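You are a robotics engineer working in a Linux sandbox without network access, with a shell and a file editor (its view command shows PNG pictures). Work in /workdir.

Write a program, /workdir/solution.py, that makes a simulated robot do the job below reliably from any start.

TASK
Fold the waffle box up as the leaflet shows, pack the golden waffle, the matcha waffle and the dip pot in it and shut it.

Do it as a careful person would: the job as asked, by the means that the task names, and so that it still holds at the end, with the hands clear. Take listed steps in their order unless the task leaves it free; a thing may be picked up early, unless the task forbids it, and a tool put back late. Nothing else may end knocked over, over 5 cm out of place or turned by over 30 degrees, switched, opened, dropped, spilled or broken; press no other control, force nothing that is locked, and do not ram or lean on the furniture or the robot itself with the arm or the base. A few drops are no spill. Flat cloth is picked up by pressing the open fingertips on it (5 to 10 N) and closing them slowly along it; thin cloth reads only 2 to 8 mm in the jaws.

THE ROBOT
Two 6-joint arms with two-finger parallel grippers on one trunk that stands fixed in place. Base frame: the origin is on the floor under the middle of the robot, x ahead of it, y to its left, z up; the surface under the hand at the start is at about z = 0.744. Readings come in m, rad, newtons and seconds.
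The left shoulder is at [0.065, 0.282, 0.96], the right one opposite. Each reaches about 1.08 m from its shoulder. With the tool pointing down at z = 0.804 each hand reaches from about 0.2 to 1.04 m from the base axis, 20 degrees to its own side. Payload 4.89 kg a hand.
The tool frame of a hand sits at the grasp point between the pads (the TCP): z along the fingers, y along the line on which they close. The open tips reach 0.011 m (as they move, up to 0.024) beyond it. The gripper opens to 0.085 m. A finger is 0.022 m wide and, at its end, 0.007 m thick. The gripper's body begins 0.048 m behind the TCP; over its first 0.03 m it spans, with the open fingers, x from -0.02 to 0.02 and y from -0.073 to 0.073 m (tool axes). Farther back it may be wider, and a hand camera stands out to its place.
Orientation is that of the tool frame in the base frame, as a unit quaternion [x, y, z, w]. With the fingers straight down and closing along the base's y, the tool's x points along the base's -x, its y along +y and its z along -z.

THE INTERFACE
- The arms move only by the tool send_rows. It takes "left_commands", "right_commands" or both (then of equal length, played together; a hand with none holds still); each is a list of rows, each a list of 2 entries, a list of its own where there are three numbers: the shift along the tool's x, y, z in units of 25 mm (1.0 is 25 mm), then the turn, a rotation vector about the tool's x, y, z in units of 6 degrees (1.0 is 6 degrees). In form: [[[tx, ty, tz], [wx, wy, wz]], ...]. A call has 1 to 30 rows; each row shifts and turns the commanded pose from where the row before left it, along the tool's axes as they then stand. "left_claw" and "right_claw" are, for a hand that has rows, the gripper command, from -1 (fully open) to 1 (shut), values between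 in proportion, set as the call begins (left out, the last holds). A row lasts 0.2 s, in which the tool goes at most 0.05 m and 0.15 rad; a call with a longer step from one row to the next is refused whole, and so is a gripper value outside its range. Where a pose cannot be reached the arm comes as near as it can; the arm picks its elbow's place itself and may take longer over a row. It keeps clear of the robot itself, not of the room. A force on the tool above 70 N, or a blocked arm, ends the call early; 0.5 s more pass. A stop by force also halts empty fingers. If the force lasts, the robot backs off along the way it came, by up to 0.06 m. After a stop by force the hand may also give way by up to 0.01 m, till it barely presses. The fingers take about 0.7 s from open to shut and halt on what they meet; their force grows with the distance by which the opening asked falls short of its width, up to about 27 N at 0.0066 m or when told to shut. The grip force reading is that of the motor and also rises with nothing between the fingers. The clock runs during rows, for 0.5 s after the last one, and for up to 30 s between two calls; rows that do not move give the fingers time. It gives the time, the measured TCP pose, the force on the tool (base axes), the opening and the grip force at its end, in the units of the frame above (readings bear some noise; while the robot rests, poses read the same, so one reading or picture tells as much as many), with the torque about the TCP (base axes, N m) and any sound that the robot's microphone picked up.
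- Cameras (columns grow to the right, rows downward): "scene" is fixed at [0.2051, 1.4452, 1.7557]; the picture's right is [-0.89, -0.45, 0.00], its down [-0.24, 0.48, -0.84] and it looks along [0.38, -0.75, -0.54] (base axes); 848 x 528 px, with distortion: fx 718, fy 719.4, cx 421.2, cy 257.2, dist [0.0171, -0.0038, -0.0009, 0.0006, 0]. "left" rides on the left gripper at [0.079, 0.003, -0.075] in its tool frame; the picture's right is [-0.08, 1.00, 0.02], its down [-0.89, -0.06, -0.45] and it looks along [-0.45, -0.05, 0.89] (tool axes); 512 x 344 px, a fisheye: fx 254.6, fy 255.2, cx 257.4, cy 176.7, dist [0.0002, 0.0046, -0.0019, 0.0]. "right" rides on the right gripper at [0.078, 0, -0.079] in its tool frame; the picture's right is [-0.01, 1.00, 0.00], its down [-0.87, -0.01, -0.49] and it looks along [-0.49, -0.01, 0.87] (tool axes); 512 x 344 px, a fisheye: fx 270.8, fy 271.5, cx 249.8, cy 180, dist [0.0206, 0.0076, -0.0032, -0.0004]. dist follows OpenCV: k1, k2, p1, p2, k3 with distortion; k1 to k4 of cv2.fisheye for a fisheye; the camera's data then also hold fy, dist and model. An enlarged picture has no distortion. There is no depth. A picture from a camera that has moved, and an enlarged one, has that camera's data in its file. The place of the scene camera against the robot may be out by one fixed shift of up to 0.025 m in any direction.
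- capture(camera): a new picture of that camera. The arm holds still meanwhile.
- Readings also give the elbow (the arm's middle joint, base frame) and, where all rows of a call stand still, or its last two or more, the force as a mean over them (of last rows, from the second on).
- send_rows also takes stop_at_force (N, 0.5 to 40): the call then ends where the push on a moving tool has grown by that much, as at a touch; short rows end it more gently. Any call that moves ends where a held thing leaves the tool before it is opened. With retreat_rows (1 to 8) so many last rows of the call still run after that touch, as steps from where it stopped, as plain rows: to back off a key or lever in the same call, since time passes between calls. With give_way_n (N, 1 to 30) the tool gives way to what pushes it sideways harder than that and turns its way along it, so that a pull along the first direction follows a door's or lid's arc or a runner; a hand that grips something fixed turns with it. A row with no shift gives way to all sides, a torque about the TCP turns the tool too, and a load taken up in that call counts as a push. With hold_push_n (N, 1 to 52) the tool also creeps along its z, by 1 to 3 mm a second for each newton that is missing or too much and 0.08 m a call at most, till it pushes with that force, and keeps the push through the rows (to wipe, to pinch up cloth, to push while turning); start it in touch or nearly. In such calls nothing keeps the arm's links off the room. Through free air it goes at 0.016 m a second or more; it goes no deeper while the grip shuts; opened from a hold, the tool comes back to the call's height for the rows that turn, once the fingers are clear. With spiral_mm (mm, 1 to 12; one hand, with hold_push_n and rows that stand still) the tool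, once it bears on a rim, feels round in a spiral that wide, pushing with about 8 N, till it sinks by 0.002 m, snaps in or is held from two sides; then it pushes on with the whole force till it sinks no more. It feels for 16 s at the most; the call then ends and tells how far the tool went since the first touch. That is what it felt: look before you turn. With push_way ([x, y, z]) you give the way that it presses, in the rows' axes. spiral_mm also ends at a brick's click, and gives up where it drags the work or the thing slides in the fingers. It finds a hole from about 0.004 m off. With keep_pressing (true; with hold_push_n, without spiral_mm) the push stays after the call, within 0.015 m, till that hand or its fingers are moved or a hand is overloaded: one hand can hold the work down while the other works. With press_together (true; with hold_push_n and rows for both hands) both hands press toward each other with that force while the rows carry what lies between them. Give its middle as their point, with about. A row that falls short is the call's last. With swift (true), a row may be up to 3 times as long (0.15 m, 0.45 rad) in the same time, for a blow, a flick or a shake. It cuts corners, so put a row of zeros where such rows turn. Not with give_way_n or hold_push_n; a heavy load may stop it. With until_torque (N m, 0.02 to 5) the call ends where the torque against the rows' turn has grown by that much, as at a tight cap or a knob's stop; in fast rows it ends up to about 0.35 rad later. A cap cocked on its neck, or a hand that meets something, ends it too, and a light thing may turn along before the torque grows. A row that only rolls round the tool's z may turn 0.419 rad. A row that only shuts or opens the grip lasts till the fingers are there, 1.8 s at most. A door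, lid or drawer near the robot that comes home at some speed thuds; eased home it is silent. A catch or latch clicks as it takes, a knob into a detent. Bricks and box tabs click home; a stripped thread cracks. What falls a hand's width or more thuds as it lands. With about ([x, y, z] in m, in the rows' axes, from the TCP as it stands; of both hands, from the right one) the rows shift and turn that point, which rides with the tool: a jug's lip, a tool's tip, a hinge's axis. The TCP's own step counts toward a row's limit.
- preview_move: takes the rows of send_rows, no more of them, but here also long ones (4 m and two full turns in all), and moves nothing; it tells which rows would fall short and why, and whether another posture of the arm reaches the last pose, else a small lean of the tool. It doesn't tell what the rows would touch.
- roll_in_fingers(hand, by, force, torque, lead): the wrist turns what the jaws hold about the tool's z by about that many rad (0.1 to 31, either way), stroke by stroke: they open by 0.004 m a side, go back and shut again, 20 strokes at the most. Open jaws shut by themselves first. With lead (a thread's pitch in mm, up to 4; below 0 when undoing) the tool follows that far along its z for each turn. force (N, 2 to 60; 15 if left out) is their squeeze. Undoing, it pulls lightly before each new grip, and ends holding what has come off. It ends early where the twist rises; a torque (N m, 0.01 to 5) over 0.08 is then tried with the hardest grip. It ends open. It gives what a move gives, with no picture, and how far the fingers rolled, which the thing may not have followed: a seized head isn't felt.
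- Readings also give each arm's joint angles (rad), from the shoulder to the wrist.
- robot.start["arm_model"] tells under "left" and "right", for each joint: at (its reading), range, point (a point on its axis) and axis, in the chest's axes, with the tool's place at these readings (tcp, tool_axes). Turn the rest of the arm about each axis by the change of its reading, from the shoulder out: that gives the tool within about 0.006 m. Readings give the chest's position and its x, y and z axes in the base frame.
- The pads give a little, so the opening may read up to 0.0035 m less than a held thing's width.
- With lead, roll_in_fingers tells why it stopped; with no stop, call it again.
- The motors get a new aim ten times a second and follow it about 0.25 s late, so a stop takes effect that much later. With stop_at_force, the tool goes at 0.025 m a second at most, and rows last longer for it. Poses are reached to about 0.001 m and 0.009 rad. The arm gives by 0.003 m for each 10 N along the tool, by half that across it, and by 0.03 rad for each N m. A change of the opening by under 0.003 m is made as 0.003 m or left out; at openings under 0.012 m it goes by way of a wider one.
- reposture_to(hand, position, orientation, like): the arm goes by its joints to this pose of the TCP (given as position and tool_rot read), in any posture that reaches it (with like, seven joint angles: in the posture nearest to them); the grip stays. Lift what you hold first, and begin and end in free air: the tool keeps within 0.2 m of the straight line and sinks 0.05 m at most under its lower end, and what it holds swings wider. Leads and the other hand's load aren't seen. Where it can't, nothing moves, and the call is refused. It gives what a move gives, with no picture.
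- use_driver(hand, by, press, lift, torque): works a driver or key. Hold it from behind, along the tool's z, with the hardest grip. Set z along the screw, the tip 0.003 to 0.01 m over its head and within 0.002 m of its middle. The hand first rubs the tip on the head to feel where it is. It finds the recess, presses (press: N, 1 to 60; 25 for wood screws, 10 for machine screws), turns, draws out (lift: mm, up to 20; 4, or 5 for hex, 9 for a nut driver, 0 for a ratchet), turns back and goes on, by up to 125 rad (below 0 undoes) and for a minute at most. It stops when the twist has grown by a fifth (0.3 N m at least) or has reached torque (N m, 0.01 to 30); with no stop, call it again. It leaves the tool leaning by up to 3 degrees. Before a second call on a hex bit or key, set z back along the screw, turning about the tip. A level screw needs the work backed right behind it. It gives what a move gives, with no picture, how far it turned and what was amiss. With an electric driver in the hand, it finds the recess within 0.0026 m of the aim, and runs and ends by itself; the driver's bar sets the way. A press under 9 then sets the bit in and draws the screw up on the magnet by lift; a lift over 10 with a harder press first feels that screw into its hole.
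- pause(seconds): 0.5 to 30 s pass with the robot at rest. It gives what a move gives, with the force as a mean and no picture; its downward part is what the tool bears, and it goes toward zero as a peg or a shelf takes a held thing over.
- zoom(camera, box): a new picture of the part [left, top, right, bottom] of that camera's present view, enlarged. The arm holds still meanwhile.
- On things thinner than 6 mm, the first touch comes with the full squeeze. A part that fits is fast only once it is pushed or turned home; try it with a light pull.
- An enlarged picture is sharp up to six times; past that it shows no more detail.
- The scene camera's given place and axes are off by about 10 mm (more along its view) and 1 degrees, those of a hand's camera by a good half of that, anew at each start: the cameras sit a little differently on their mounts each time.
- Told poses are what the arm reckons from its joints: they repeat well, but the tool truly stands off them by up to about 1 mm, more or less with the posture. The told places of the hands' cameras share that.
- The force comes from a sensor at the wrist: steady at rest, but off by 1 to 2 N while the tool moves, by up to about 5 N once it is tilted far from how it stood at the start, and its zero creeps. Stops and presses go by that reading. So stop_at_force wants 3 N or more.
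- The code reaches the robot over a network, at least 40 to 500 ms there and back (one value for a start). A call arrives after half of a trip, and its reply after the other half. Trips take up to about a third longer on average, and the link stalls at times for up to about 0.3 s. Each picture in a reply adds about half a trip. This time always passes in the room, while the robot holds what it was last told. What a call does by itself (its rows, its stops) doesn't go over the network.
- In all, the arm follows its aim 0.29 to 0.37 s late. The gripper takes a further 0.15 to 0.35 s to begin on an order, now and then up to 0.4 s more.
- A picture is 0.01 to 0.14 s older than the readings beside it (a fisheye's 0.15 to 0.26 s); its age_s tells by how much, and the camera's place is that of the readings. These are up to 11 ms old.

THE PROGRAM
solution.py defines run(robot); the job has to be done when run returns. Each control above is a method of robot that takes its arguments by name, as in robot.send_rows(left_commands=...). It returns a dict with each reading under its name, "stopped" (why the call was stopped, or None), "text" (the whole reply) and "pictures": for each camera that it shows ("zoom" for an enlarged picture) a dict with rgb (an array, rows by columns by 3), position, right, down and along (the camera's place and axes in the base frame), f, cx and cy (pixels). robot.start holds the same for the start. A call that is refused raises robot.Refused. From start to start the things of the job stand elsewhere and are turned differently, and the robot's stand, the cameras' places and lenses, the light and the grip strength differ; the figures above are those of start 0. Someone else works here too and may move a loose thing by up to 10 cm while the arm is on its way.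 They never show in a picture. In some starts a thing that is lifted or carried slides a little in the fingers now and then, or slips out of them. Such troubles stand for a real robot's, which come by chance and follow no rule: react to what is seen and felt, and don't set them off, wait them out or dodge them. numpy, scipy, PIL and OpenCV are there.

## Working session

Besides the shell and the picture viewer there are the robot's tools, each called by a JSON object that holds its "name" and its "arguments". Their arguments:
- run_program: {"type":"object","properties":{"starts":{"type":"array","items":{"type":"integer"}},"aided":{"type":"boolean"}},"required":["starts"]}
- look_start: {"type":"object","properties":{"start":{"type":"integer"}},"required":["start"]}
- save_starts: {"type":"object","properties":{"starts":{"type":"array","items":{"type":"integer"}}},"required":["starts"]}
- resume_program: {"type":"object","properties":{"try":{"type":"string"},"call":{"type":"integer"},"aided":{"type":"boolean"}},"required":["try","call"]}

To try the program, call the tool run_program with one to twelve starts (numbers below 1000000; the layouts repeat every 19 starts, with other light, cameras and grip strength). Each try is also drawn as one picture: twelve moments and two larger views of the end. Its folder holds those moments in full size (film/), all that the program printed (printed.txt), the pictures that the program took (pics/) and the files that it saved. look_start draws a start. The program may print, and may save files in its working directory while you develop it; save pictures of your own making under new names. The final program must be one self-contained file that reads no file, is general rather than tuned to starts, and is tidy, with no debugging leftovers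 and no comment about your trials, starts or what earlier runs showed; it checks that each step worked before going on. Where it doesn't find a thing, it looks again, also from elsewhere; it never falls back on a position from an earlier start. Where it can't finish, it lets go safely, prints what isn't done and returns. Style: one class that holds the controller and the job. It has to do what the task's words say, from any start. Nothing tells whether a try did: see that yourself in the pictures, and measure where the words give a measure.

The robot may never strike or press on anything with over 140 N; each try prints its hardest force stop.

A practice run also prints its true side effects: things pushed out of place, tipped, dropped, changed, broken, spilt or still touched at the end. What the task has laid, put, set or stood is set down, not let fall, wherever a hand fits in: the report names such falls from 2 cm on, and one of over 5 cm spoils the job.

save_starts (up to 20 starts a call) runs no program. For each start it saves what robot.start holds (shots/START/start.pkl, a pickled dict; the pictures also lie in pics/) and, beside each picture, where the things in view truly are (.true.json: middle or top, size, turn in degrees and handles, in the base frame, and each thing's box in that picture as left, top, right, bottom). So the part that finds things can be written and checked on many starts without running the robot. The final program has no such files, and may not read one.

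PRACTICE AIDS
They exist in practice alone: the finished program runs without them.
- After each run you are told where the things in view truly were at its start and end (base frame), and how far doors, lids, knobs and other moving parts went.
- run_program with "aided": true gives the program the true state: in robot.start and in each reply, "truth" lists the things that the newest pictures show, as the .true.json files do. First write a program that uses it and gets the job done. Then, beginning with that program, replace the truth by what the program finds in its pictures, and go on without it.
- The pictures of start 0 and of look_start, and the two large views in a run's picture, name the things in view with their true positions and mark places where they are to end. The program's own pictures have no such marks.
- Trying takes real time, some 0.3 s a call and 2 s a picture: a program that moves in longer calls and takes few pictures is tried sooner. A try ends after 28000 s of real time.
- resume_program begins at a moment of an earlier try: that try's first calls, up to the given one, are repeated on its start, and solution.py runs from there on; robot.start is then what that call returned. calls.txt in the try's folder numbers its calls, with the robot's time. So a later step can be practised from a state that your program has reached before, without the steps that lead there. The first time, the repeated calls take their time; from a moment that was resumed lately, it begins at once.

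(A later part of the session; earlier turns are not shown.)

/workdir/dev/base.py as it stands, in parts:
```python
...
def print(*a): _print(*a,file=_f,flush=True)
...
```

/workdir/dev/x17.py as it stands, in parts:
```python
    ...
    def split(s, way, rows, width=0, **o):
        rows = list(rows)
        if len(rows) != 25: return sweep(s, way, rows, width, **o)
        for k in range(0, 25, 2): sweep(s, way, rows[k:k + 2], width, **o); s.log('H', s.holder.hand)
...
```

{"name": "run_program", "arguments": {"starts": [202,203,204,205,206,207,208,4321,31337,271828,555555,987654]}}

```text
start 202: the program ran to its end; ended at 2176 s after 828 calls; force stops 0; side effects: none; picture: runs/081_start202/film.png
truly, at the start (base frame, m): waffle box middle [0.779, -0.097, 0.739], turned 157.0 degrees; golden waffle middle [0.637, -0.455, 0.748], turned -98.0 degrees; waffle box inside top [0.779, -0.099, 0.741], turned 157.0 degrees; matcha waffle middle [0.781, -0.493, 0.748], turned 70.0 degrees; dip pot middle [0.88, -0.58, 0.749], turned -125.0 degrees; waffle box right side middle [0.671, -0.051, 0.739], turned to 0.0 degrees (shut 90.0, open 0.0); waffle box right front ear middle [0.711, 0.043, 0.739], turned to -0.0 degrees (shut 90.0, open 0.0); waffle box lid flap middle [0.664, -0.368, 0.739], turned to 0.0 degrees (shut 90.0, open 0.0); waffle box right back ear middle [0.63, -0.145, 0.739], turned to 0.0 degrees (shut 90.0, open 0.0); waffle box right lid wing middle [0.6, -0.243, 0.739], turned to 0.0 degrees (shut 90.0, open 0.0); waffle box lid middle [0.7, -0.282, 0.739], turned to 0.0 degrees (shut 90.0, open 0.0); waffle box front wall middle [0.82, -0.002, 0.739], turned to -0.0 degrees (shut 90.0, open 0.0); waffle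 box wall top middle [0.831, 0.025, 0.739], turned to -0.0 degrees (shut 90.0, open 0.0); waffle box inner wall middle [0.843, 0.052, 0.739], turned to -0.0 degrees (shut 90.0, open 0.0); waffle box back wall middle [0.739, -0.192, 0.739], turned to -0.0 degrees (shut 90.0, open 0.0)
truly, at the end (base frame, m): waffle box middle [0.754, 0.043, 0.739], turned 168.0 degrees; golden waffle middle [0.812, 0.031, 0.751], turned -102.0 degrees; waffle box inside top [0.754, 0.041, 0.741], turned 168.0 degrees; matcha waffle middle [0.767, 0.038, 0.751], turned 78.0 degrees; dip pot middle [0.717, 0.049, 0.752], turned -125.0 degrees
truly, parts that move: waffle box right side turns from 90 (shut) to 0 (open) degrees: 0 at the start, 0 to 151 on the way, 89.8 at the end; waffle box right front ear turns from 90 (shut) to 0 (open) degrees: -0 at the start, -44.8 to 145.4 on the way, 89.6 at the end; waffle box lid flap turns from 90 (shut) to 0 (open) degrees: 0 at the start, 0 to 119.3 on the way, 88.4 at the end; waffle box right back ear turns from 90 (shut) to 0 (open) degrees: 0 at the start, -44.7 to 152.1 on the way, 89.5 at the end; waffle box right lid wing turns from 90 (shut) to 0 (open) degrees: 0 at the start, 0 to 163.6 on the way, 97.2 at the end; waffle box lid turns from 90 (shut) to 0 (open) degrees: 0 at the start, -0.1 to 91.2 on the way, 91.2 at the end; waffle box front wall turns from 90 (shut) to 0 (open) degrees: -0 at the start, -0 to 90.5 on the way, 89.5 at the end; waffle box wall top turns from 90 (shut) to 0 (open) degrees: -0 at the start, -0 to 97.2 on the way, 80.9 at the end

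start 203: the program ran to its end; ended at 2377 s after 873 calls; force stops 0; side effects: wb plain was dropped, not set down; golden waffle was let fall 6 cm into its place; picture: runs/081_start203/film.png
truly, at the start (base frame, m): waffle box middle [0.849, -0.061, 0.75], turned 157.0 degrees; golden waffle middle [0.76, -0.608, 0.759], turned -118.0 degrees; waffle box inside top [0.848, -0.062, 0.752], turned 157.0 degrees; matcha waffle middle [0.646, -0.463, 0.759], turned -84.0 degrees; dip pot middle [0.882, -0.585, 0.761], turned 22.0 degrees; waffle box right back ear middle [0.7, -0.11, 0.75], turned to 0.0 degrees (shut 90.0, open 0.0); waffle box right side middle [0.74, -0.015, 0.75], turned to 0.0 degrees (shut 90.0, open 0.0); waffle box right lid wing middle [0.671, -0.208, 0.75], turned to 0.0 degrees (shut 90.0, open 0.0); waffle box right front ear middle [0.78, 0.079, 0.75], turned to -0.0 degrees (shut 90.0, open 0.0); waffle box back wall middle [0.809, -0.156, 0.75], turned to -0.0 degrees (shut 90.0, open 0.0); waffle box lid middle [0.771, -0.246, 0.75], turned to 0.0 degrees (shut 90.0, open 0.0); waffle box lid flap middle [0.735, -0.333, 0.75], turned to 0.0 degrees (shut 90.0, open 0.0); waffle box front wall middle [0.889, 0.035, 0.75], turned to -0.0 degrees (shut 90.0, open 0.0)
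truly, at the end (base frame, m): waffle box middle [0.797, 0.085, 0.75], turned 171.0 degrees; golden waffle middle [0.845, 0.072, 0.762], turned -99.0 degrees; waffle box inside top [0.796, 0.083, 0.752], turned 171.0 degrees; matcha waffle middle [0.792, 0.084, 0.762], turned -98.0 degrees
truly, parts that move: waffle box right back ear turns from 90 (shut) to 0 (open) degrees: 0 at the start, -36.9 to 150.9 on the way, 89.5 at the end; waffle box right side turns from 90 (shut) to 0 (open) degrees: 0 at the start, 0 to 148.8 on the way, 90.3 at the end; waffle box right lid wing turns from 90 (shut) to 0 (open) degrees: 0 at the start, 0 to 161.1 on the way, 94.8 at the end; waffle box right front ear turns from 90 (shut) to 0 (open) degrees: -0 at the start, -37 to 145.1 on the way, 89.6 at the end; waffle box back wall turns from 90 (shut) to 0 (open) degrees: -0 at the start, -0.1 to 90.5 on the way, 87.5 at the end; waffle box lid turns from 90 (shut) to 0 (open) degrees: 0 at the start, 0 to 90.6 on the way, 90.6 at the end; waffle box lid flap turns from 90 (shut) to 0 (open) degrees: 0 at the start, 0 to 114 on the way, 88.8 at the end; waffle box front wall turns from 90 (shut) to 0 (open) degrees: -0 at the start, -0 to 90.5 on the way, 89.5 at the end

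start 204: the program ran to its end; ended at 2285 s after 836 calls; force stops 0; side effects: none; picture: runs/081_start204/film.png
truly, at the start (base frame, m): waffle box middle [0.752, 0.183, 0.744], turned 29.0 degrees; golden waffle middle [0.79, -0.396, 0.753], turned 95.0 degrees; waffle box inside top [0.751, 0.184, 0.745], turned 29.0 degrees; matcha waffle middle [1.016, -0.279, 0.753], turned 147.0 degrees; dip pot middle [0.952, -0.139, 0.755], turned 68.0 degrees; waffle box left back ear middle [0.599, 0.214, 0.744], turned to 0.0 degrees (shut 90.0, open 0.0); waffle box back wall middle [0.701, 0.273, 0.744], turned to -0.0 degrees (shut 90.0, open 0.0); waffle box left lid wing middle [0.558, 0.308, 0.744], turned to 0.0 degrees (shut 90.0, open 0.0); waffle box lid middle [0.653, 0.358, 0.744], turned to -0.0 degrees (shut 90.0, open 0.0); waffle box left side middle [0.649, 0.125, 0.744], turned to 0.0 degrees (shut 90.0, open 0.0); waffle box right back ear middle [0.804, 0.33, 0.744], turned to 0.0 degrees (shut 90.0, open 0.0); waffle box lid flap middle [0.607, 0.439, 0.744], turned to 0.0 degrees (shut 90.0, open 0.0); waffle box right lid wing middle [0.745, 0.414, 0.744], turned to 0.0 degrees (shut 90.0, open 0.0); waffle box left front ear middle [0.7, 0.035, 0.744], turned to -0.0 degrees (shut 90.0, open 0.0); waffle box right side middle [0.855, 0.241, 0.744], turned to -0.0 degrees (shut 90.0, open 0.0); waffle box front wall middle [0.803, 0.093, 0.744], turned to -0.0 degrees (shut 90.0, open 0.0)
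truly, at the end (base frame, m): 
truly, parts that move: waffle box left back ear turns from 90 (shut) to 0 (open) degrees: 0 at the start, -30.8 to 151 on the way, 89.5 at the end; waffle box back wall turns from 90 (shut) to 0 (open) degrees: -0 at the start, -0.1 to 90.5 on the way, 87.6 at the end; waffle box left lid wing turns from 90 (shut) to 0 (open) degrees: 0 at the start, 0 to 162.1 on the way, 94.7 at the end; waffle box lid turns from 90 (shut) to 0 (open) degrees: -0 at the start, -0 to 92.3 on the way, 92.3 at the end; waffle box left side turns from 90 (shut) to 0 (open) degrees: 0 at the start, 0 to 147.5 on the way, 90.2 at the end; waffle box right back ear turns from 90 (shut) to 0 (open) degrees: 0 at the start, -39.4 to 149.4 on the way, 89.5 at the end; waffle box lid flap turns from 90 (shut) to 0 (open) degrees: 0 at the start, 0 to 115.3 on the way, 87.4 at the end; waffle box right lid wing turns from 90 (shut) to 0 (open) degrees: 0 at the start, 0 to 159.9 on the way, 90.8 at the end

start 205: the program ran to its end; ended at 1385 s after 441 calls; force stops 0; side effects: none; picture: runs/081_start205/film.png
truly, at the start (base frame, m): waffle box middle [0.809, 0.232, 0.736], turned 155.0 degrees; golden waffle middle [0.966, -0.262, 0.746], turned 3.0 degrees; waffle box inside top [0.808, 0.231, 0.738], turned 155.0 degrees; matcha waffle middle [0.824, -0.238, 0.746], turned 96.0 degrees; dip pot middle [0.939, -0.057, 0.746], turned -75.0 degrees; waffle box right side middle [0.701, 0.281, 0.736], turned to 0.0 degrees (shut 90.0, open 0.0); waffle box right back ear middle [0.659, 0.188, 0.736], turned to 0.0 degrees (shut 90.0, open 0.0); waffle box lid flap middle [0.686, -0.036, 0.736], turned to 0.0 degrees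 (shut 90.0, open 0.0); waffle box right front ear middle [0.744, 0.375, 0.736], turned to -0.0 degrees (shut 90.0, open 0.0); waffle box back wall middle [0.766, 0.138, 0.736], turned to -0.0 degrees (shut 90.0, open 0.0); waffle box right lid wing middle [0.626, 0.091, 0.736], turned to 0.0 degrees (shut 90.0, open 0.0); waffle box front wall middle [0.852, 0.326, 0.736], turned to -0.0 degrees (shut 90.0, open 0.0); waffle box wall top middle [0.864, 0.353, 0.736], turned to -0.0 degrees (shut 90.0, open 0.0); waffle box left lid wing middle [0.821, 0.002, 0.736], turned to 0.0 degrees (shut 90.0, open 0.0); waffle box lid middle [0.725, 0.049, 0.736], turned to -0.0 degrees (shut 90.0, open 0.0); waffle box inner wall middle [0.876, 0.38, 0.736], turned to -0.0 degrees (shut 90.0, open 0.0)
truly, at the end (base frame, m): waffle box middle [0.709, 0.301, 0.736], turned -165.0 degrees; golden waffle middle [0.966, -0.262, 0.746], turned 3.0 degrees; waffle box inside top [0.71, 0.3, 0.738], turned -165.0 degrees; matcha waffle middle [0.824, -0.238, 0.746], turned 96.0 degrees; dip pot middle [0.939, -0.057, 0.746], turned -75.0 degrees; waffle box wall top middle [0.69, 0.372, 0.79], turned to 80.8 degrees (shut 90.0, open 0.0); waffle box inner wall middle [0.691, 0.369, 0.764], turned to 98.3 degrees (shut 90.0, open 0.0); waffle box front wall middle [0.689, 0.375, 0.763], turned to 89.5 degrees (shut 90.0, open 0.0); waffle box right side middle [0.62, 0.277, 0.763], turned to 88.7 degrees (shut 90.0, open 0.0); waffle box right back ear middle [0.668, 0.215, 0.764], turned to 91.1 degrees (shut 90.0, open 0.0); waffle box left side middle [0.797, 0.326, 0.763], turned to 89.7 degrees (shut 90.0, open 0.0); waffle box left back ear middle [0.789, 0.247, 0.763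], turned to 90.2 degrees (shut 90.0, open 0.0); waffle box back wall middle [0.737, 0.202, 0.737], turned to 0.6 degrees (shut 90.0, open 0.0); waffle box lid middle [0.762, 0.108, 0.748], turned to 7.9 degrees (shut 90.0, open 0.0); waffle box right lid wing middle [0.66, 0.076, 0.748], turned to 0.0 degrees (shut 90.0, open 0.0); waffle box left lid wing middle [0.867, 0.133, 0.748], turned to 0.0 degrees (shut 90.0, open 0.0)
truly, parts that move: waffle box right side turns from 90 (shut) to 0 (open) degrees: 0 at the start, 0 to 148 on the way, 88.7 at the end; waffle box right back ear turns from 90 (shut) to 0 (open) degrees: 0 at the start, -33.3 to 152.3 on the way, 91.1 at the end; waffle box lid flap turns from 90 (shut) to 0 (open) degrees: 0 at the start, 0 to 60.5 on the way, 28.5 at the end; waffle box right front ear turns from 90 (shut) to 0 (open) degrees: -0 at the start, -33.3 to 146.9 on the way, 89.8 at the end; waffle box back wall turns from 90 (shut) to 0 (open) degrees: -0 at the start, -0 to 0.8 on the way, 0.6 at the end; waffle box right lid wing turns from 90 (shut) to 0 (open) degrees: 0 at the start, 0 to 0 on the way, 0 at the end; waffle box front wall turns from 90 (shut) to 0 (open) degrees: -0 at the start, -0 to 90.5 on the way, 89.5 at the end; waffle box wall top turns from 90 (shut) to 0 (open) degrees: -0 at the start, -0 to 97.5 on the way, 80.8 at the end
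Gave up because the pad doesn't feel the card's edge. Not done: break wall (back wall, lid, flap); fold up (right wing); fold up (left wing); fold up (flap); pack (golden waffle); push aside (golden waffle); pack (matcha waffle); push aside (matcha waffle); pack (dip pot); draw in (dip pot); raise lid (back wall, lid, flap); shut (back wall, lid, flap).

start 206: the program ran to its end; ended at 2485 s after 908 calls; force stops 0; side effects: none; picture: runs/081_start206/film.png
truly, at the start (base frame, m): waffle box middle [0.756, -0.002, 0.747], turned -1.0 degrees; golden waffle middle [0.838, -0.278, 0.756], turned -74.0 degrees; waffle box inside top [0.756, 0.0, 0.748], turned -1.0 degrees; matcha waffle middle [0.779, -0.412, 0.756], turned 144.0 degrees; dip pot middle [0.964, -0.335, 0.758], turned 59.0 degrees; waffle box left back ear middle [0.639, 0.102, 0.747], turned to 0.0 degrees (shut 90.0, open 0.0); waffle box left side middle [0.638, 0.0, 0.747], turned to -0.0 degrees (shut 90.0, open 0.0); waffle box left lid wing middle [0.652, 0.204, 0.747], turned to 0.0 degrees (shut 90.0, open 0.0); waffle box left front ear middle [0.637, -0.103, 0.747], turned to -0.0 degrees (shut 90.0, open 0.0); waffle box back wall middle [0.757, 0.102, 0.747], turned to -0.0 degrees (shut 90.0, open 0.0); waffle box inner wall middle [0.754, -0.164, 0.747], turned to -0.0 degrees (shut 90.0, open 0.0); waffle box lid middle [0.759, 0.2, 0.747], turned to 0.0 degrees (shut 90.0, open 0.0); waffle box wall top middle [0.754, -0.135, 0.747], turned to -0.0 degrees (shut 90.0, open 0.0); waffle box front wall middle [0.755, -0.105, 0.747], turned to -0.0 degrees (shut 90.0, open 0.0); waffle box lid flap middle [0.76, 0.293, 0.747], turned to 0.0 degrees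 (shut 90.0, open 0.0)
truly, at the end (base frame, m): waffle box middle [0.706, 0.086, 0.747], turned 7.0 degrees
truly, parts that move: waffle box left back ear turns from 90 (shut) to 0 (open) degrees: 0 at the start, -31.2 to 149.5 on the way, 89.5 at the end; waffle box left side turns from 90 (shut) to 0 (open) degrees: -0 at the start, -0 to 147.5 on the way, 90.1 at the end; waffle box left lid wing turns from 90 (shut) to 0 (open) degrees: 0 at the start, 0 to 161.5 on the way, 94.1 at the end; waffle box left front ear turns from 90 (shut) to 0 (open) degrees: -0 at the start, -31.3 to 145.1 on the way, 89.6 at the end; waffle box back wall turns from 90 (shut) to 0 (open) degrees: -0 at the start, -0 to 90.5 on the way, 87.6 at the end; waffle box inner wall turns from 90 (shut) to 0 (open) degrees: -0 at the start, -0 to 109.4 on the way, 98.7 at the end; waffle box lid turns from 90 (shut) to 0 (open) degrees: 0 at the start, 0 to 92.6 on the way, 92.6 at the end; waffle box wall top turns from 90 (shut) to 0 (open) degrees: -0 at the start, -0 to 97.3 on the way, 80.4 at the end

start 207: the program ran to its end; ended at 2785 s after 978 calls; force stops 0; side effects: none; picture: runs/081_start207/film.png
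truly, at the start (base frame, m): waffle box middle [0.827, 0.318, 0.74], turned 36.0 degrees; golden waffle middle [0.791, -0.139, 0.749], turned -7.0 degrees; waffle box inside top [0.826, 0.32, 0.742], turned 36.0 degrees; matcha waffle middle [1.053, -0.097, 0.749], turned 169.0 degrees; dip pot middle [0.762, 0.021, 0.75], turned 114.0 degrees; waffle box left back ear middle [0.672, 0.333, 0.74], turned to 0.0 degrees (shut 90.0, open 0.0); waffle box left lid wing middle [0.621, 0.423, 0.74], turned to 0.0 degrees (shut 90.0, open 0.0); waffle box left side middle [0.731, 0.25, 0.74], turned to -0.0 degrees (shut 90.0, open 0.0); waffle box lid middle [0.71, 0.482, 0.74], turned to 0.0 degrees (shut 90.0, open 0.0); waffle box back wall middle [0.767, 0.402, 0.74], turned to -0.0 degrees (shut 90.0, open 0.0); waffle box lid flap middle [0.656, 0.558, 0.74], turned to 0.0 degrees (shut 90.0, open 0.0); waffle box left front ear middle [0.791, 0.166, 0.74], turned to -0.0 degrees (shut 90.0, open 0.0); waffle box right lid wing middle [0.796, 0.547, 0.74], turned to 0.0 degrees (shut 90.0, open 0.0); waffle box right back ear middle [0.864, 0.47, 0.74], turned to 0.0 degrees (shut 90.0, open 0.0); waffle box front wall middle [0.887, 0.234, 0.74], turned to -0.0 degrees (shut 90.0, open 0.0); waffle box wall top middle [0.905, 0.21, 0.74], turned to -0.0 degrees (shut 90.0, open 0.0)
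truly, at the end (base frame, m): waffle box middle [0.716, 0.279, 0.74], turned 15.0 degrees
truly, parts that move: waffle box left back ear turns from 90 (shut) to 0 (open) degrees: 0 at the start, -48.8 to 151.4 on the way, 89.5 at the end; waffle box left lid wing turns from 90 (shut) to 0 (open) degrees: 0 at the start, 0 to 163.2 on the way, 96 at the end; waffle box left side turns from 90 (shut) to 0 (open) degrees: -0 at the start, -0 to 151.9 on the way, 89.8 at the end; waffle box lid turns from 90 (shut) to 0 (open) degrees: 0 at the start, -0.1 to 92.9 on the way, 92.9 at the end; waffle box back wall turns from 90 (shut) to 0 (open) degrees: -0 at the start, -0.3 to 90.5 on the way, 87.7 at the end; waffle box lid flap turns from 90 (shut) to 0 (open) degrees: 0 at the start, 0 to 117.1 on the way, 86.9 at the end; waffle box left front ear turns from 90 (shut) to 0 (open) degrees: -0 at the start, -48.8 to 145.3 on the way, 89.6 at the end; waffle box right lid wing turns from 90 (shut) to 0 (open) degrees: 0 at the start, 0 to 160.1 on the way, 92.3 at the end

start 208: the program ran to its end; ended at 2332 s after 872 calls; force stops 1, the hardest at 70 N; side effects: none; picture: runs/081_start208/film.png
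truly, at the start (base frame, m): waffle box middle [0.754, 0.427, 0.743], turned 77.0 degrees; golden waffle middle [0.831, 0.11, 0.751], turned -168.0 degrees; waffle box inside top [0.752, 0.427, 0.745], turned 77.0 degrees; matcha waffle middle [1.087, 0.278, 0.751], turned 82.0 degrees; dip pot middle [0.724, 0.191, 0.753], turned 62.0 degrees; waffle box left lid wing middle [0.531, 0.367, 0.743], turned to 0.0 degrees (shut 90.0, open 0.0); waffle box lid flap middle [0.466, 0.492, 0.743], turned to 0.0 degrees (shut 90.0, open 0.0); waffle box lid middle [0.557, 0.471, 0.743], turned to 0.0 degrees (shut 90.0, open 0.0); waffle box left back ear middle [0.628, 0.334, 0.743], turned to 0.0 degrees (shut 90.0, open 0.0); waffle box back wall middle [0.653, 0.45, 0.743], turned to -0.0 degrees (shut 90.0, open 0.0); waffle box right lid wing middle [0.578, 0.577, 0.743], turned to 0.0 degrees (shut 90.0, open 0.0); waffle box left side middle [0.728, 0.312, 0.743], turned to -0.0 degrees (shut 90.0, open 0.0); waffle box right back ear middle [0.68, 0.565, 0.743], turned to 0.0 degrees (shut 90.0, open 0.0)
truly, at the end (base frame, m): 
truly, parts that move: waffle box left lid wing turns from 90 (shut) to 0 (open) degrees: 0 at the start, 0 to 160.3 on the way, 91.5 at the end; waffle box lid flap turns from 90 (shut) to 0 (open) degrees: 0 at the start, 0 to 119.4 on the way, 87.7 at the end; waffle box lid turns from 90 (shut) to 0 (open) degrees: 0 at the start, -0.1 to 92 on the way, 92 at the end; waffle box left back ear turns from 90 (shut) to 0 (open) degrees: 0 at the start, -35.2 to 150.1 on the way, 89.5 at the end; waffle box back wall turns from 90 (shut) to 0 (open) degrees: -0 at the start, -0.4 to 90.5 on the way, 87.6 at the end; waffle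 box right lid wing turns from 90 (shut) to 0 (open) degrees: 0 at the start, 0 to 160 on the way, 94.5 at the end; waffle box left side turns from 90 (shut) to 0 (open) degrees: -0 at the start, -0 to 148.4 on the way, 90 at the end; waffle box right back ear turns from 90 (shut) to 0 (open) degrees: 0 at the start, -42.1 to 148.5 on the way, 89.5 at the end

start 4321: the program ran to its end; ended at 2755 s after 920 calls; force stops 0; side effects: wb plain broken; wb matcha broken; picture: runs/081_start4321/film.png
truly, at the start (base frame, m): waffle box middle [0.786, 0.224, 0.746], turned 158.0 degrees; golden waffle middle [0.871, -0.254, 0.755], turned 86.0 degrees; waffle box inside top [0.785, 0.223, 0.748], turned 158.0 degrees; matcha waffle middle [0.767, -0.463, 0.755], turned 103.0 degrees; dip pot middle [0.854, -0.369, 0.757], turned 35.0 degrees; waffle box right back ear middle [0.638, 0.173, 0.746], turned to 0.0 degrees (shut 90.0, open 0.0); waffle box right lid wing middle [0.61, 0.074, 0.746], turned to 0.0 degrees (shut 90.0, open 0.0); waffle box right side middle [0.676, 0.268, 0.746], turned to 0.0 degrees (shut 90.0, open 0.0); waffle box lid middle [0.711, 0.037, 0.746], turned to -0.0 degrees (shut 90.0, open 0.0); waffle box back wall middle [0.747, 0.128, 0.746], turned to -0.0 degrees (shut 90.0, open 0.0); waffle box lid flap middle [0.676, -0.049, 0.746], turned to 0.0 degrees (shut 90.0, open 0.0); waffle box right front ear middle [0.714, 0.363, 0.746], turned to -0.0 degrees (shut 90.0, open 0.0)
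truly, at the end (base frame, m): waffle box middle [0.729, 0.201, 0.746], turned -178.0 degrees; golden waffle middle [0.781, 0.2, 0.758], turned -88.0 degrees; waffle box inside top [0.729, 0.199, 0.748], turned -178.0 degrees; matcha waffle middle [0.735, 0.198, 0.758], turned 92.0 degrees
truly, parts that move: waffle box right back ear turns from 90 (shut) to 0 (open) degrees: 0 at the start, -40.1 to 150.2 on the way, 89.5 at the end; waffle box right lid wing turns from 90 (shut) to 0 (open) degrees: 0 at the start, 0 to 162 on the way, 95.7 at the end; waffle box right side turns from 90 (shut) to 0 (open) degrees: 0 at the start, 0 to 149.6 on the way, 89.8 at the end; waffle box lid turns from 90 (shut) to 0 (open) degrees: -0 at the start, -0 to 91.6 on the way, 91.6 at the end; waffle box back wall turns from 90 (shut) to 0 (open) degrees: -0 at the start, -0.1 to 90.5 on the way, 87.6 at the end; waffle box lid flap turns from 90 (shut) to 0 (open) degrees: 0 at the start, 0 to 115.7 on the way, 88 at the end; waffle box right front ear turns from 90 (shut) to 0 (open) degrees: -0 at the start, -40.1 to 144.1 on the way, 89.6 at the end; waffle box left back ear turns from 90 (shut) to 0 (open) degrees: 0 at the start, -43.9 to 151.1 on the way, 89.5 at the end

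start 31337: the program ran to its end; ended at 2195 s after 839 calls; force stops 0; side effects: none; picture: runs/081_start31337/film.png
truly, at the start (base frame, m): waffle box middle [0.777, 0.012, 0.733], turned -2.0 degrees; golden waffle middle [0.903, -0.308, 0.742], turned -7.0 degrees; waffle box inside top [0.777, 0.014, 0.735], turned -2.0 degrees; matcha waffle middle [0.721, -0.436, 0.742], turned 64.0 degrees; dip pot middle [0.868, -0.399, 0.745], turned 68.0 degrees; waffle box left back ear middle [0.663, 0.119, 0.733], turned to 0.0 degrees (shut 90.0, open 0.0); waffle box left lid wing middle [0.678, 0.22, 0.733], turned to 0.0 degrees (shut 90.0, open 0.0); waffle box left side middle [0.659, 0.017, 0.733], turned to -0.0 degrees (shut 90.0, open 0.0); waffle box back wall middle [0.781, 0.115, 0.733], turned to -0.0 degrees (shut 90.0, open 0.0); waffle box lid middle [0.785, 0.213, 0.733], turned to 0.0 degrees (shut 90.0, open 0.0); waffle box left front ear middle [0.655, -0.086, 0.733], turned to -0.0 degrees (shut 90.0, open 0.0); waffle box lid flap middle [0.788, 0.306, 0.733], turned to 0.0 degrees (shut 90.0, open 0.0); waffle box front wall middle [0.772, -0.091, 0.733], turned to -0.0 degrees (shut 90.0, open 0.0); waffle box right lid wing middle [0.892, 0.212, 0.733], turned to 0.0 degrees (shut 90.0, open 0.0); waffle box inner wall middle [0.77, -0.151, 0.733], turned to -0.0 degrees (shut 90.0, open 0.0); waffle box right back ear middle [0.899, 0.11, 0.733], turned to 0.0 degrees (shut 90.0, open 0.0)
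truly, at the end (base frame, m): 
truly, parts that move: waffle box left back ear turns from 90 (shut) to 0 (open) degrees: 0 at the start, -35 to 151.2 on the way, 89.5 at the end; waffle box left lid wing turns from 90 (shut) to 0 (open) degrees: 0 at the start, 0 to 162.7 on the way, 95.5 at the end; waffle box left side turns from 90 (shut) to 0 (open) degrees: -0 at the start, -0 to 148.4 on the way, 90.2 at the end; waffle box back wall turns from 90 (shut) to 0 (open) degrees: -0 at the start, -0 to 90.5 on the way, 87.6 at the end; waffle box lid turns from 90 (shut) to 0 (open) degrees: 0 at the start, -0.2 to 91.5 on the way, 91.5 at the end; waffle box left front ear turns from 90 (shut) to 0 (open) degrees: -0 at the start, -35 to 143.8 on the way, 89.6 at the end; waffle box lid flap turns from 90 (shut) to 0 (open) degrees: 0 at the start, 0 to 114.6 on the way, 88.1 at the end; waffle box front wall turns from 90 (shut) to 0 (open) degrees: -0 at the start, -0 to 90.5 on the way, 89.5 at the end

start 271828: the program ran to its end; ended at 2410 s after 863 calls; force stops 0; side effects: wb plain broken; picture: runs/081_start271828/film.png
truly, at the start (base frame, m): waffle box middle [0.752, 0.183, 0.744], turned 29.0 degrees; golden waffle middle [0.79, -0.396, 0.753], turned 95.0 degrees; waffle box inside top [0.751, 0.184, 0.745], turned 29.0 degrees; matcha waffle middle [1.016, -0.279, 0.753], turned 147.0 degrees; dip pot middle [0.952, -0.139, 0.755], turned 68.0 degrees; waffle box left lid wing middle [0.558, 0.308, 0.744], turned to 0.0 degrees (shut 90.0, open 0.0); waffle box left back ear middle [0.599, 0.214, 0.744], turned to 0.0 degrees (shut 90.0, open 0.0); waffle box lid middle [0.653, 0.358, 0.744], turned to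 -0.0 degrees (shut 90.0, open 0.0); waffle box back wall middle [0.701, 0.273, 0.744], turned to -0.0 degrees (shut 90.0, open 0.0); waffle box left side middle [0.649, 0.125, 0.744], turned to 0.0 degrees (shut 90.0, open 0.0); waffle box lid flap middle [0.607, 0.439, 0.744], turned to 0.0 degrees (shut 90.0, open 0.0); waffle box right lid wing middle [0.745, 0.414, 0.744], turned to 0.0 degrees (shut 90.0, open 0.0); waffle box right back ear middle [0.804, 0.33, 0.744], turned to 0.0 degrees (shut 90.0, open 0.0); waffle box right side middle [0.855, 0.241, 0.744], turned to -0.0 degrees (shut 90.0, open 0.0); waffle box left front ear middle [0.7, 0.035, 0.744], turned to -0.0 degrees (shut 90.0, open 0.0); waffle box front wall middle [0.803, 0.093, 0.744], turned to -0.0 degrees (shut 90.0, open 0.0)
truly, at the end (base frame, m): waffle box middle [0.728, 0.122, 0.744], turned 6.0 degrees
truly, parts that move: waffle box left lid wing turns from 90 (shut) to 0 (open) degrees: 0 at the start, 0 to 161.8 on the way, 95.4 at the end; waffle box left back ear turns from 90 (shut) to 0 (open) degrees: 0 at the start, -38.7 to 152.3 on the way, 89.5 at the end; waffle box lid turns from 90 (shut) to 0 (open) degrees: -0 at the start, -0.1 to 91.9 on the way, 91.9 at the end; waffle box back wall turns from 90 (shut) to 0 (open) degrees: -0 at the start, -0.3 to 90.5 on the way, 87.8 at the end; waffle box left side turns from 90 (shut) to 0 (open) degrees: 0 at the start, 0 to 149.3 on the way, 89.2 at the end; waffle box lid flap turns from 90 (shut) to 0 (open) degrees: 0 at the start, 0 to 111.7 on the way, 87.9 at the end; waffle box right lid wing turns from 90 (shut) to 0 (open) degrees: 0 at the start, 0 to 159.4 on the way, 89.7 at the end; waffle box right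 back ear turns from 90 (shut) to 0 (open) degrees: 0 at the start, -38.6 to 149 on the way, 89.5 at the end

start 555555: the program ran to its end; ended at 2412 s after 874 calls; force stops 0; side effects: none; picture: runs/081_start555555/film.png
truly, at the start (base frame, m): waffle box middle [0.752, 0.183, 0.744], turned 29.0 degrees; golden waffle middle [0.79, -0.396, 0.753], turned 95.0 degrees; waffle box inside top [0.751, 0.184, 0.745], turned 29.0 degrees; matcha waffle middle [1.016, -0.279, 0.753], turned 147.0 degrees; dip pot middle [0.952, -0.139, 0.755], turned 68.0 degrees; waffle box left lid wing middle [0.558, 0.308, 0.744], turned to 0.0 degrees (shut 90.0, open 0.0); waffle box left back ear middle [0.599, 0.214, 0.744], turned to 0.0 degrees (shut 90.0, open 0.0); waffle box lid middle [0.653, 0.358, 0.744], turned to -0.0 degrees (shut 90.0, open 0.0); waffle box back wall middle [0.701, 0.273, 0.744], turned to -0.0 degrees (shut 90.0, open 0.0); waffle box lid flap middle [0.607, 0.439, 0.744], turned to 0.0 degrees (shut 90.0, open 0.0); waffle box left side middle [0.649, 0.125, 0.744], turned to 0.0 degrees (shut 90.0, open 0.0); waffle box right lid wing middle [0.745, 0.414, 0.744], turned to 0.0 degrees (shut 90.0, open 0.0); waffle box right back ear middle [0.804, 0.33, 0.744], turned to 0.0 degrees (shut 90.0, open 0.0); waffle box right side middle [0.855, 0.241, 0.744], turned to -0.0 degrees (shut 90.0, open 0.0); waffle box left front ear middle [0.7, 0.035, 0.744], turned to -0.0 degrees (shut 90.0, open 0.0); waffle box front wall middle [0.803, 0.093, 0.744], turned to -0.0 degrees (shut 90.0, open 0.0)
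truly, at the end (base frame, m): waffle box middle [0.729, 0.121, 0.744], turned 5.0 degrees
truly, parts that move: waffle box left lid wing turns from 90 (shut) to 0 (open) degrees: 0 at the start, 0 to 160.9 on the way, 95.3 at the end; waffle box left back ear turns from 90 (shut) to 0 (open) degrees: 0 at the start, -32.3 to 150.4 on the way, 89.5 at the end; waffle box lid turns from 90 (shut) to 0 (open) degrees: -0 at the start, -0.1 to 93.6 on the way, 93.6 at the end; waffle box back wall turns from 90 (shut) to 0 (open) degrees: -0 at the start, -0.3 to 90.5 on the way, 87.7 at the end; waffle box lid flap turns from 90 (shut) to 0 (open) degrees: 0 at the start, 0 to 116.7 on the way, 86.2 at the end; waffle box left side turns from 90 (shut) to 0 (open) degrees: 0 at the start, 0 to 147.8 on the way, 90.2 at the end; waffle box right lid wing turns from 90 (shut) to 0 (open) degrees: 0 at the start, 0 to 160.3 on the way, 95 at the end; waffle box right back ear turns from 90 (shut) to 0 (open) degrees: 0 at the start, -40.1 to 149.8 on the way, 89.5 at the end

start 987654: the program ran to its end; ended at 2656 s after 988 calls; force stops 0; side effects: none; picture: runs/081_start987654/film.png
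truly, at the start (base frame, m): waffle box middle [0.809, 0.232, 0.736], turned 155.0 degrees; golden waffle middle [0.966, -0.262, 0.746], turned 3.0 degrees; waffle box inside top [0.808, 0.231, 0.738], turned 155.0 degrees; matcha waffle middle [0.824, -0.238, 0.746], turned 96.0 degrees; dip pot middle [0.939, -0.057, 0.746], turned -75.0 degrees; waffle box right back ear middle [0.659, 0.188, 0.736], turned to 0.0 degrees (shut 90.0, open 0.0); waffle box right side middle [0.701, 0.281, 0.736], turned to 0.0 degrees (shut 90.0, open 0.0); waffle box right lid wing middle [0.626, 0.091, 0.736], turned to 0.0 degrees (shut 90.0, open 0.0); waffle box lid flap middle [0.686, -0.036, 0.736], turned to 0.0 degrees (shut 90.0, open 0.0); waffle box right front ear middle [0.744, 0.375, 0.736], turned to -0.0 degrees (shut 90.0, open 0.0); waffle box back wall middle [0.766, 0.138, 0.736], turned to -0.0 degrees (shut 90.0, open 0.0); waffle box lid middle [0.725, 0.049, 0.736], turned to -0.0 degrees (shut 90.0, open 0.0)
truly, at the end (base frame, m): waffle box middle [0.714, 0.305, 0.736], turned -169.0 degrees; golden waffle middle [0.77, 0.313, 0.749], turned -79.0 degrees; waffle box inside top [0.715, 0.303, 0.738], turned -169.0 degrees; matcha waffle middle [0.726, 0.304, 0.749], turned 101.0 degrees; dip pot middle [0.676, 0.296, 0.749], turned -74.0 degrees
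truly, parts that move: waffle box right back ear turns from 90 (shut) to 0 (open) degrees: 0 at the start, -36 to 149.1 on the way, 89.5 at the end; waffle box right side turns from 90 (shut) to 0 (open) degrees: 0 at the start, 0 to 148.6 on the way, 89.7 at the end; waffle box right lid wing turns from 90 (shut) to 0 (open) degrees: 0 at the start, 0 to 162 on the way, 94.4 at the end; waffle box lid flap turns from 90 (shut) to 0 (open) degrees: 0 at the start, 0 to 115.3 on the way, 88.3 at the end; waffle box right front ear turns from 90 (shut) to 0 (open) degrees: -0 at the start, -36 to 145.7 on the way, 89.6 at the end; waffle box back wall turns from 90 (shut) to 0 (open) degrees: -0 at the start, -0.1 to 90.5 on the way, 87.5 at the end; waffle box lid turns from 90 (shut) to 0 (open) degrees: -0 at the start, -0.1 to 91.3 on the way, 91.3 at the end; waffle box front wall turns from 90 (shut) to 0 (open) degrees: -0 at the start, -0 to 90.5 on the way, 89.5 at the end
```

```bash
cd /workdir
cat > tmp/cp.py <<'EOF'
import glob,sys,re
for d in sorted(sum((glob.glob('/workdir/runs/'+g) for g in sys.argv[1:]),[])):
    L=[l.split() for l in open(d+'/calls.txt')]
    s=''.join(l[3][0] for l in L)
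    out=[]
    for m in re.finditer(r'c([sp]+)',s):
        g=m[1]
        if g.count('ssp')>=1 and 'ppppp' in g:
            g=g.replace('ppppp','T').replace('pppp','F').replace('ssp','.').replace('ssT','t').replace('sF','Q')
            out.append('%d:%s'%(m.start()+1,g))
    print(d.split('start')[1],' '.join(out))
EOF
python3 tmp/cp.py '080*' '081*'
```

```text
190 439:ss..t......t......tQQQssQ 573:ss.....t........tttsQQQQ 704:ss......tt.tQsQsssssss
191 443:ss.....tttQQssQ 538:ss..t..........tt.tQQQssQ 669:ss........tt..tQssQssssssss
192 462:ss.........t.tQQssQ 565:ss...t..........ttsQQQ 656:ss...........tQQQ 753:ss.t..t.....tQssQssssssss
193 482:ss.........tQQssQ 578:ss....t..t...tQsssssss 644:ss............t....ttQQsQ 743:ss...........t..tQQsQ 856:ss....ttttQsQssssssss
194 469:ss...............tssQQsQ 592:ss............t.tQQQ 676:ss.........t....tQQssQ 788:ss..........tQssQssssssss
195 412:ss..........tt.tQQQssQ 540:ss.......t...t.tQQQssQ 660:ss.......tQssQssssssss
196 461:ss...........ttQQssQ 565:ss..t..............tttQQssQ 703:ss.........tttQssQssssssss
197 528:ss...tttQQQQ 617:ss.............tQQQsQ 724:ss........tttQssQssssssss
198 485:ss..........tttQQQssQ 601:ss.t........t....tQQQsQ 696:ss................tQQQssQ 815:ss.........t.tQssQssssssss
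199 438:ss.....tt.t..tQQsQ 522:sst..t....ttQQQQ 626:ss............t..ttttQQsQ 759:ss........tQsQssssssss
200 439:ss.............ttQQQsQ 554:ss..............t.tttQQsQ 686:ss.t..tQssQssssssss
201 449:sst......ttttQQQ 562:ss.tttt....t.ttttQQQ 695:ss.tt...t.t.tQsQsssssss 774:sst.ttttQsQssssssss
202 446:ss..t...t..ttttQQtQQssQ 585:ss...........t..tQQQssQ 700:ss....tttQssQssssssss
203 434:ss...........tQQQsQ 508:ss..t....tQQQstpppssssss 621:ss..............tQQQsQ 731:ss.........t..tQssQssssssss
204 442:ss..........tQQssQ 511:ss....tQQsQ 588:ss............tQQsQ 688:ss.....t..ttttQsQssssssss
205 
206 418:ss......t........ttQQQssQ 547:ss............tsQQQQ 626:ss..t....t.....ttQtQQQ 754:ss..t..t.....tttQssQssssssss
207 509:ss..........t.ttsQQQsQ 625:ss..........tQQQsQ 699:ss.............tt.tttQQsQ 830:ss..........tQQssssssss
208 509:ss.........ttttttQQsQ 661:ss.........ttQQsQ 756:ss..t..tQsQsssssss
271828 442:ss........tsQsQtQQsQ 523:ss........tQQQsQ 618:ss............tsQQsQ 720:ss.t......tt.tQssQssssssss
31337 462:ss...............tttQQsQ 588:ss................tQQssQ 702:ss........tt.tQssQssssssss
4321 477:ss........t.tQsQQsQ 584:ss..............t.tQsQQQ 678:ss............ttQQsQ 788:ss..........tQssQssssssss
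555555 437:ss..tt........tQQssQ 520:sst.t....tt.tQQQ 630:ss..............tQQsQ 735:ss........tt.tQssQssssssss
987654 454:sst.t.t...ttQQQ 535:sst.....t.tt.tQQsQ 648:ss.t........t.tt.tQQsQ 748:ss.....t..t..ttQQssQ 861:sst.t...tQssQssssssss
```

View /workdir/runs/081_start205/film.png

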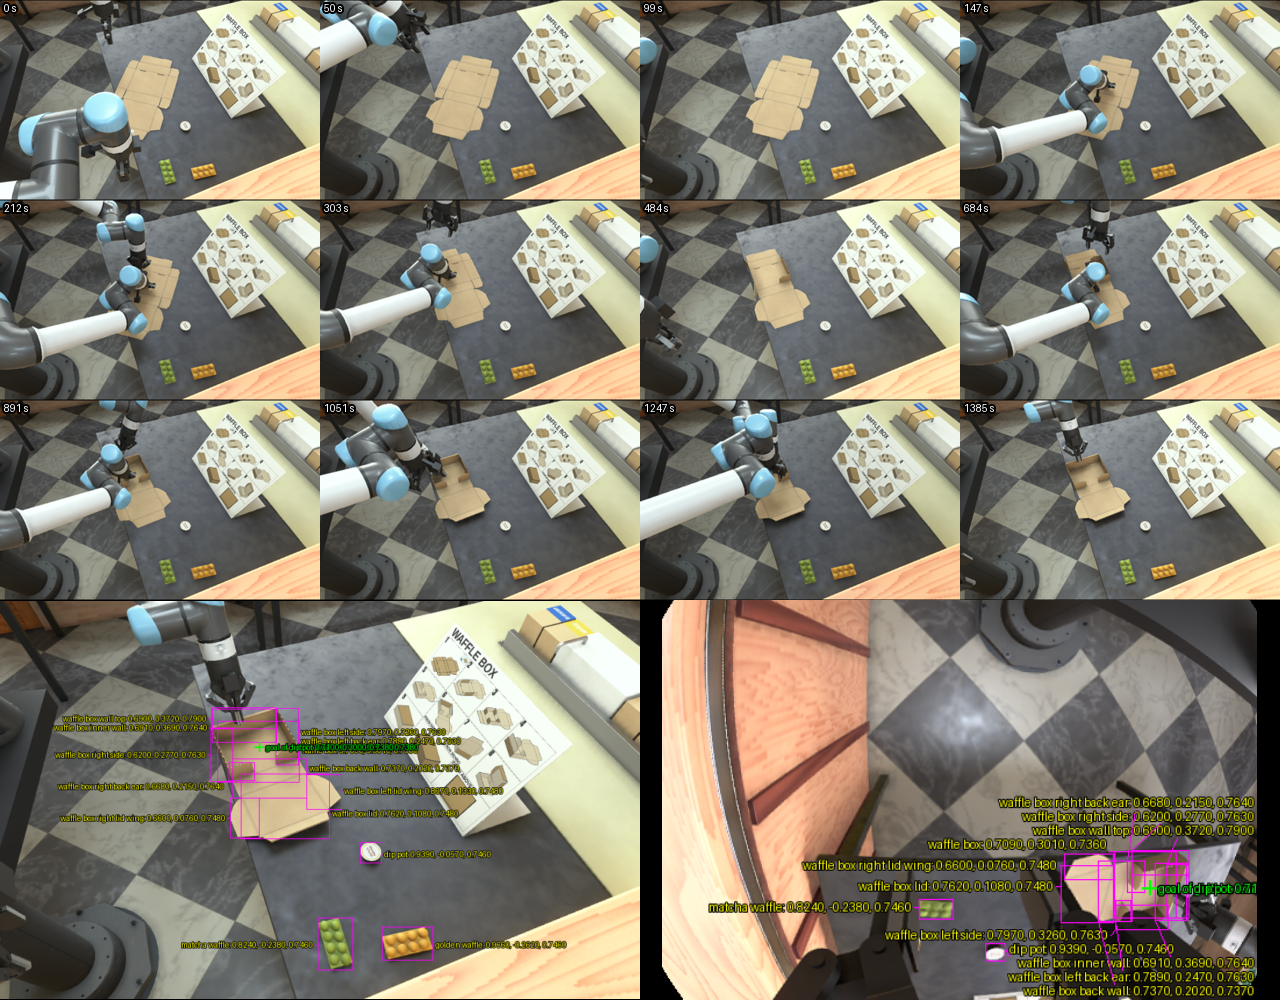

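```bash
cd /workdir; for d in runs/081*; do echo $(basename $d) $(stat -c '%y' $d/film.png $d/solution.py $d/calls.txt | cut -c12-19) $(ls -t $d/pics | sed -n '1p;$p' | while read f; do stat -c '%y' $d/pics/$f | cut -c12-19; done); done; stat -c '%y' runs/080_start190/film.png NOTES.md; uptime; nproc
```

```text
081_start202 00:00:00 22:21:59 00:00:00 00:00:00 00:00:00
081_start203 00:00:00 22:21:17 00:00:00 00:00:00 00:00:00
081_start204 00:00:00 22:20:34 00:00:00 00:00:00 00:00:00
081_start205 00:00:00 22:21:15 00:00:00 00:00:00 00:00:00
081_start206 00:00:00 22:21:38 00:00:00 00:00:00 00:00:00
081_start207 00:00:00 22:21:57 00:00:00 00:00:00 00:00:00
081_start208 00:00:00 22:20:33 00:00:00 00:00:00 00:00:00
081_start271828 00:00:00 22:20:53 00:00:00 00:00:00 00:00:00
081_start31337 00:00:00 22:20:32 00:00:00 00:00:00 00:00:00
081_start4321 00:00:00 22:21:19 00:00:00 00:00:00 00:00:00
081_start555555 00:00:00 22:21:41 00:00:00 00:00:00 00:00:00
081_start987654 00:00:00 22:20:30 00:00:00 00:00:00 00:00:00
1970-01-01 00:00:00.000000000 +0000
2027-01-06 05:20:38.188476283 +0000
 05:21:45 up 1 day, 12:32,  0 users,  load average: 0.07, 0.03, 0.00
2
```

```bash
cd /workdir && cat > tmp/gs.py <<'EOF'
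import glob,re,sys
rows=[]
for d in sorted(sum((glob.glob('/workdir/runs/'+g) for g in sys.argv[1:]),[])):
    try: L=open(d+'/log.txt').read().split('\n')
    except: continue
    for i,l in enumerate(L):
        if ' touch at' in l:
            t=re.search(r'at ([\d.]+), squeeze ([\d.]+), ([\d.]+)',l)
            if not t or float(t[2])==0: continue
            seg=[]
            for x in L[i+1:]:
                if 'STEP' in x or 'touch at' in x or ' found' in x: break
                seg.append(x)
            t0=int(l.split()[0]); pre=[x for x in L[max(0,i-8):i] if x[:1].isdigit() and int(x.split()[0])>t0-18]
            f=[x for x in seg if 'food_shift' in x and 'true-est' in x]
            m=re.search(r'true-est \[(.*?)\] yaw (\S+) t(\d+)',f[0]) if f else None
            z='z%.0f/t%s'%(float(m[1].split()[2]),m[3]) if m else ''
            rows.append((float(t[2]),float(t[3]),'%s%s%s%s%s'%(t[3],z,'L'*sum('left the' in x for x in pre),'C'*sum('crack' in x for x in pre),' SLIP'+d[-12:] if any('slipped' in x for x in seg) else '')))
for s in sorted({round(r[0]) for r in rows}): print(s,len([r for r in rows if round(r[0])==s]),' '.join(r[2] for r in sorted(rows,key=lambda r:r[1]) if round(r[0])==s))
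EOF
python3 tmp/gs.py '06[4-9]*' '07*'; grep -B8 -A3 "squeeze 6.2, 0.0" runs/070_start140/log.txt | cut -c1-200; sed -n '528,552p' runs/081_start203/calls.txt | tr '\n' ';' ; sed -n '552,585p' runs/081_start203/calls.txt | tr '\n' ';'; ls runs/081_start203/pics | grep png | awk -F_ '$1>500 && $1<640' | tr '\n' ' '
```

```text
3 139 0.3z0/t0L 0.7 0.8z-3/t0 0.8 0.8 1.0z-2/t0 1.0z-1/t0 1.0z-1/t0 1.0 SLIP070_start134 1.0z-1/t0 1.0 1.1z-3/t0 1.1z-1/t0 1.1 1.2z1/t0 1.2z-1/t0 1.2z-2/t0 1.2z-1/t0 1.3z0/t0 1.3z-3/t0 1.3z1/t1 1.3 1.3 1.3z-0/t0 1.3 SLIP076_start171 1.4z-2/t0 1.4z-1/t0 1.4z-2/t0 1.4z-1/t0 1.4 1.4 1.5z-0/t1 1.5z-1/t0 1.5z-3/t0 1.5z-0/t0 1.5 1.5z-2/t0 1.6z-3/t0 1.6z-1/t0 1.6z-1/t0 1.6z-3/t1 1.6z0/t0 1.6z1/t0 1.7z-0/t0 1.7z-2/t0L 1.7z0/t0 1.8z-8/t3 1.8z0/t0 1.8 1.8 1.8z-1/t1 1.9z0/t0 1.9 1.9z-2/t0 2.0z1/t0 2.0z-5/t0 2.1z-2/t0L 2.1z-0/t0 2.1z-0/t0 2.1z0/t0 2.1z-2/t0 2.1z-0/t0 2.1 2.1 2.1z1/t0 2.1z-1/t0 2.2z-0/t0 2.2z1/t0 2.2 2.2z-1/t0 2.2z1/t0 2.2z-0/t0 2.2 2.2 2.2z-2/t0 2.3z-1/t0 2.3z-1/t0 2.3z-0/t0 2.3z2/t0 2.3z0/t0 2.3z0/t0L 2.3 2.3L 2.3 2.4z-2/t0 2.4 2.4 2.5z2/t0 2.5z-2/t0 2.6z-0/t0 2.6z0/t180 2.6z0/t0 2.7z-2/t0 2.8z-1/t0 2.8z-2/t0 2.9z-2/t0 2.9z0/t1 2.9z-1/t0 2.9 3.0z-3/t1 3.2z-3/t2 3.2z-2/t0 3.3z-2/t0 3.3 3.4z-0/t2 3.4z-1/t0 3.4 3.5z-0/t0 3.5z-0/t0 3.5z-1/t0 3.5 3.6z1/t0 3.6z-0/t0 3.6 3.6 3.6 3.8z-1/t1 3.9 4.0z-2/t0 4.0z-5/t4 4.0 4.0 4.1 4.1 4.2z1/t0 4.3 4.4z1/t1 4.6z-4/t3 4.7z0/t0 4.9 5.1L 5.2z-1/t0L 5.5LL 5.5 5.8 7.2 7.2 7.3z-1/t0 7.8z-1/t0
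6 32 0.0LL SLIP070_start140 0.7z-0/t0 0.8z-2/t0 0.9z-1/t0 1.0z-3/t0 1.0z-5/t1 1.0L 1.0z1/t0 1.1z-4/t2 1.1z1/t0 1.3z0/t0 1.3z-0/t0L 1.3z-1/t1 1.4z0/t0 1.4 1.4z-0/t0 1.5z1/t0 1.5z-1/t0L 1.5z-3/t0 1.8 1.9z0/t0 1.9z-4/t0 2.1 2.3 2.5 2.5z-0/t0 2.6 SLIP071_start134 2.6 2.7 2.9z-2/t0 4.4z-1/t0 5.0L
1761 box 0.67 0.68 0.68 0.67 true-est [ 0.5 -1.4 -0.6] yaw -0.0 t0 BW 31/30 L 5/5
1767 view 61 left
1767 found [106.4  49.   21. ] g: true-est [-0.5 -0.  -0.1] yaw 0 t0 [105  50  19]
1767 direct left 44 pick 45 put 45
1776 view 62 left
1776 food_shift [0. 0. 0.] 1.00 g: true-est [ 0.5  0.  -0.1] yaw 0 t0 [105  50  19] 0
1838 >> ['stopped in row 3 (left hand): the held thing left the tool; the commanded pose is now the measured one']
1848 >> ['stopped in row 3 (left hand): the held thing left the tool; the commanded pose is now the measured one']
1855 touch at 48.7, squeeze 6.2, 0.0 N
1872 TROUBLE the golden waffle has slipped out
1872 STEP pack golden waffle
1886 >> ['heard: thud']
528 1515.3 s send_rows;529 1516.5 s pause;530 1517.9 s send_rows;531 1519.3 s send_rows;532 1520.5 s pause;533 1521.9 s send_rows;534 1523.9 s send_rows;535 1525.1 s pause;536 1526.5 s send_rows;537 1527.9 s send_rows;538 1529.1 s pause;539 1530.3 s pause;540 1531.5 s pause;541 1532.7 s pause;542 1534.0 s pause;543 1535.7 s send_rows;544 1537.0 s pause;545 1538.2 s pause;546 1539.4 s pause;547 1540.6 s pause;548 1542.4 s send_rows;549 1543.6 s pause;550 1544.8 s pause;551 1546.0 s pause;552 1547.2 s pause;552 1547.2 s pause;553 1549.6 s send_rows;554 1550.8 s pause;555 1552.1 s pause;556 1553.3 s pause;557 1554.5 s pause;558 1561.7 s send_rows;559 1565.8 s send_rows;560 1567.2 s send_rows;561 1568.4 s pause;562 1569.6 s pause;563 1570.8 s pause;564 1572.0 s pause;565 1573.2 s pause;566 1574.4 s pause;567 1575.7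 s pause;568 1576.8 s pause;569 1577.8 s send_rows;570 1579.4 s send_rows;571 1585.2 s send_rows;572 1592.2 s send_rows;573 1594.6 s send_rows;574 1596.0 s send_rows;575 1596.2 s capture;576 1604.3 s send_rows;577 1607.9 s send_rows;578 1608.1 s capture;579 1615.4 s send_rows;580 1616.8 s send_rows;581 1621.6 s send_rows;582 1621.8 s capture;583 1627.9 s send_rows;584 1628.1 s capture;585 1631.2 s send_rows;554_right.png 561_right.png 564_right.png 633_left.png 636_left.png 
```

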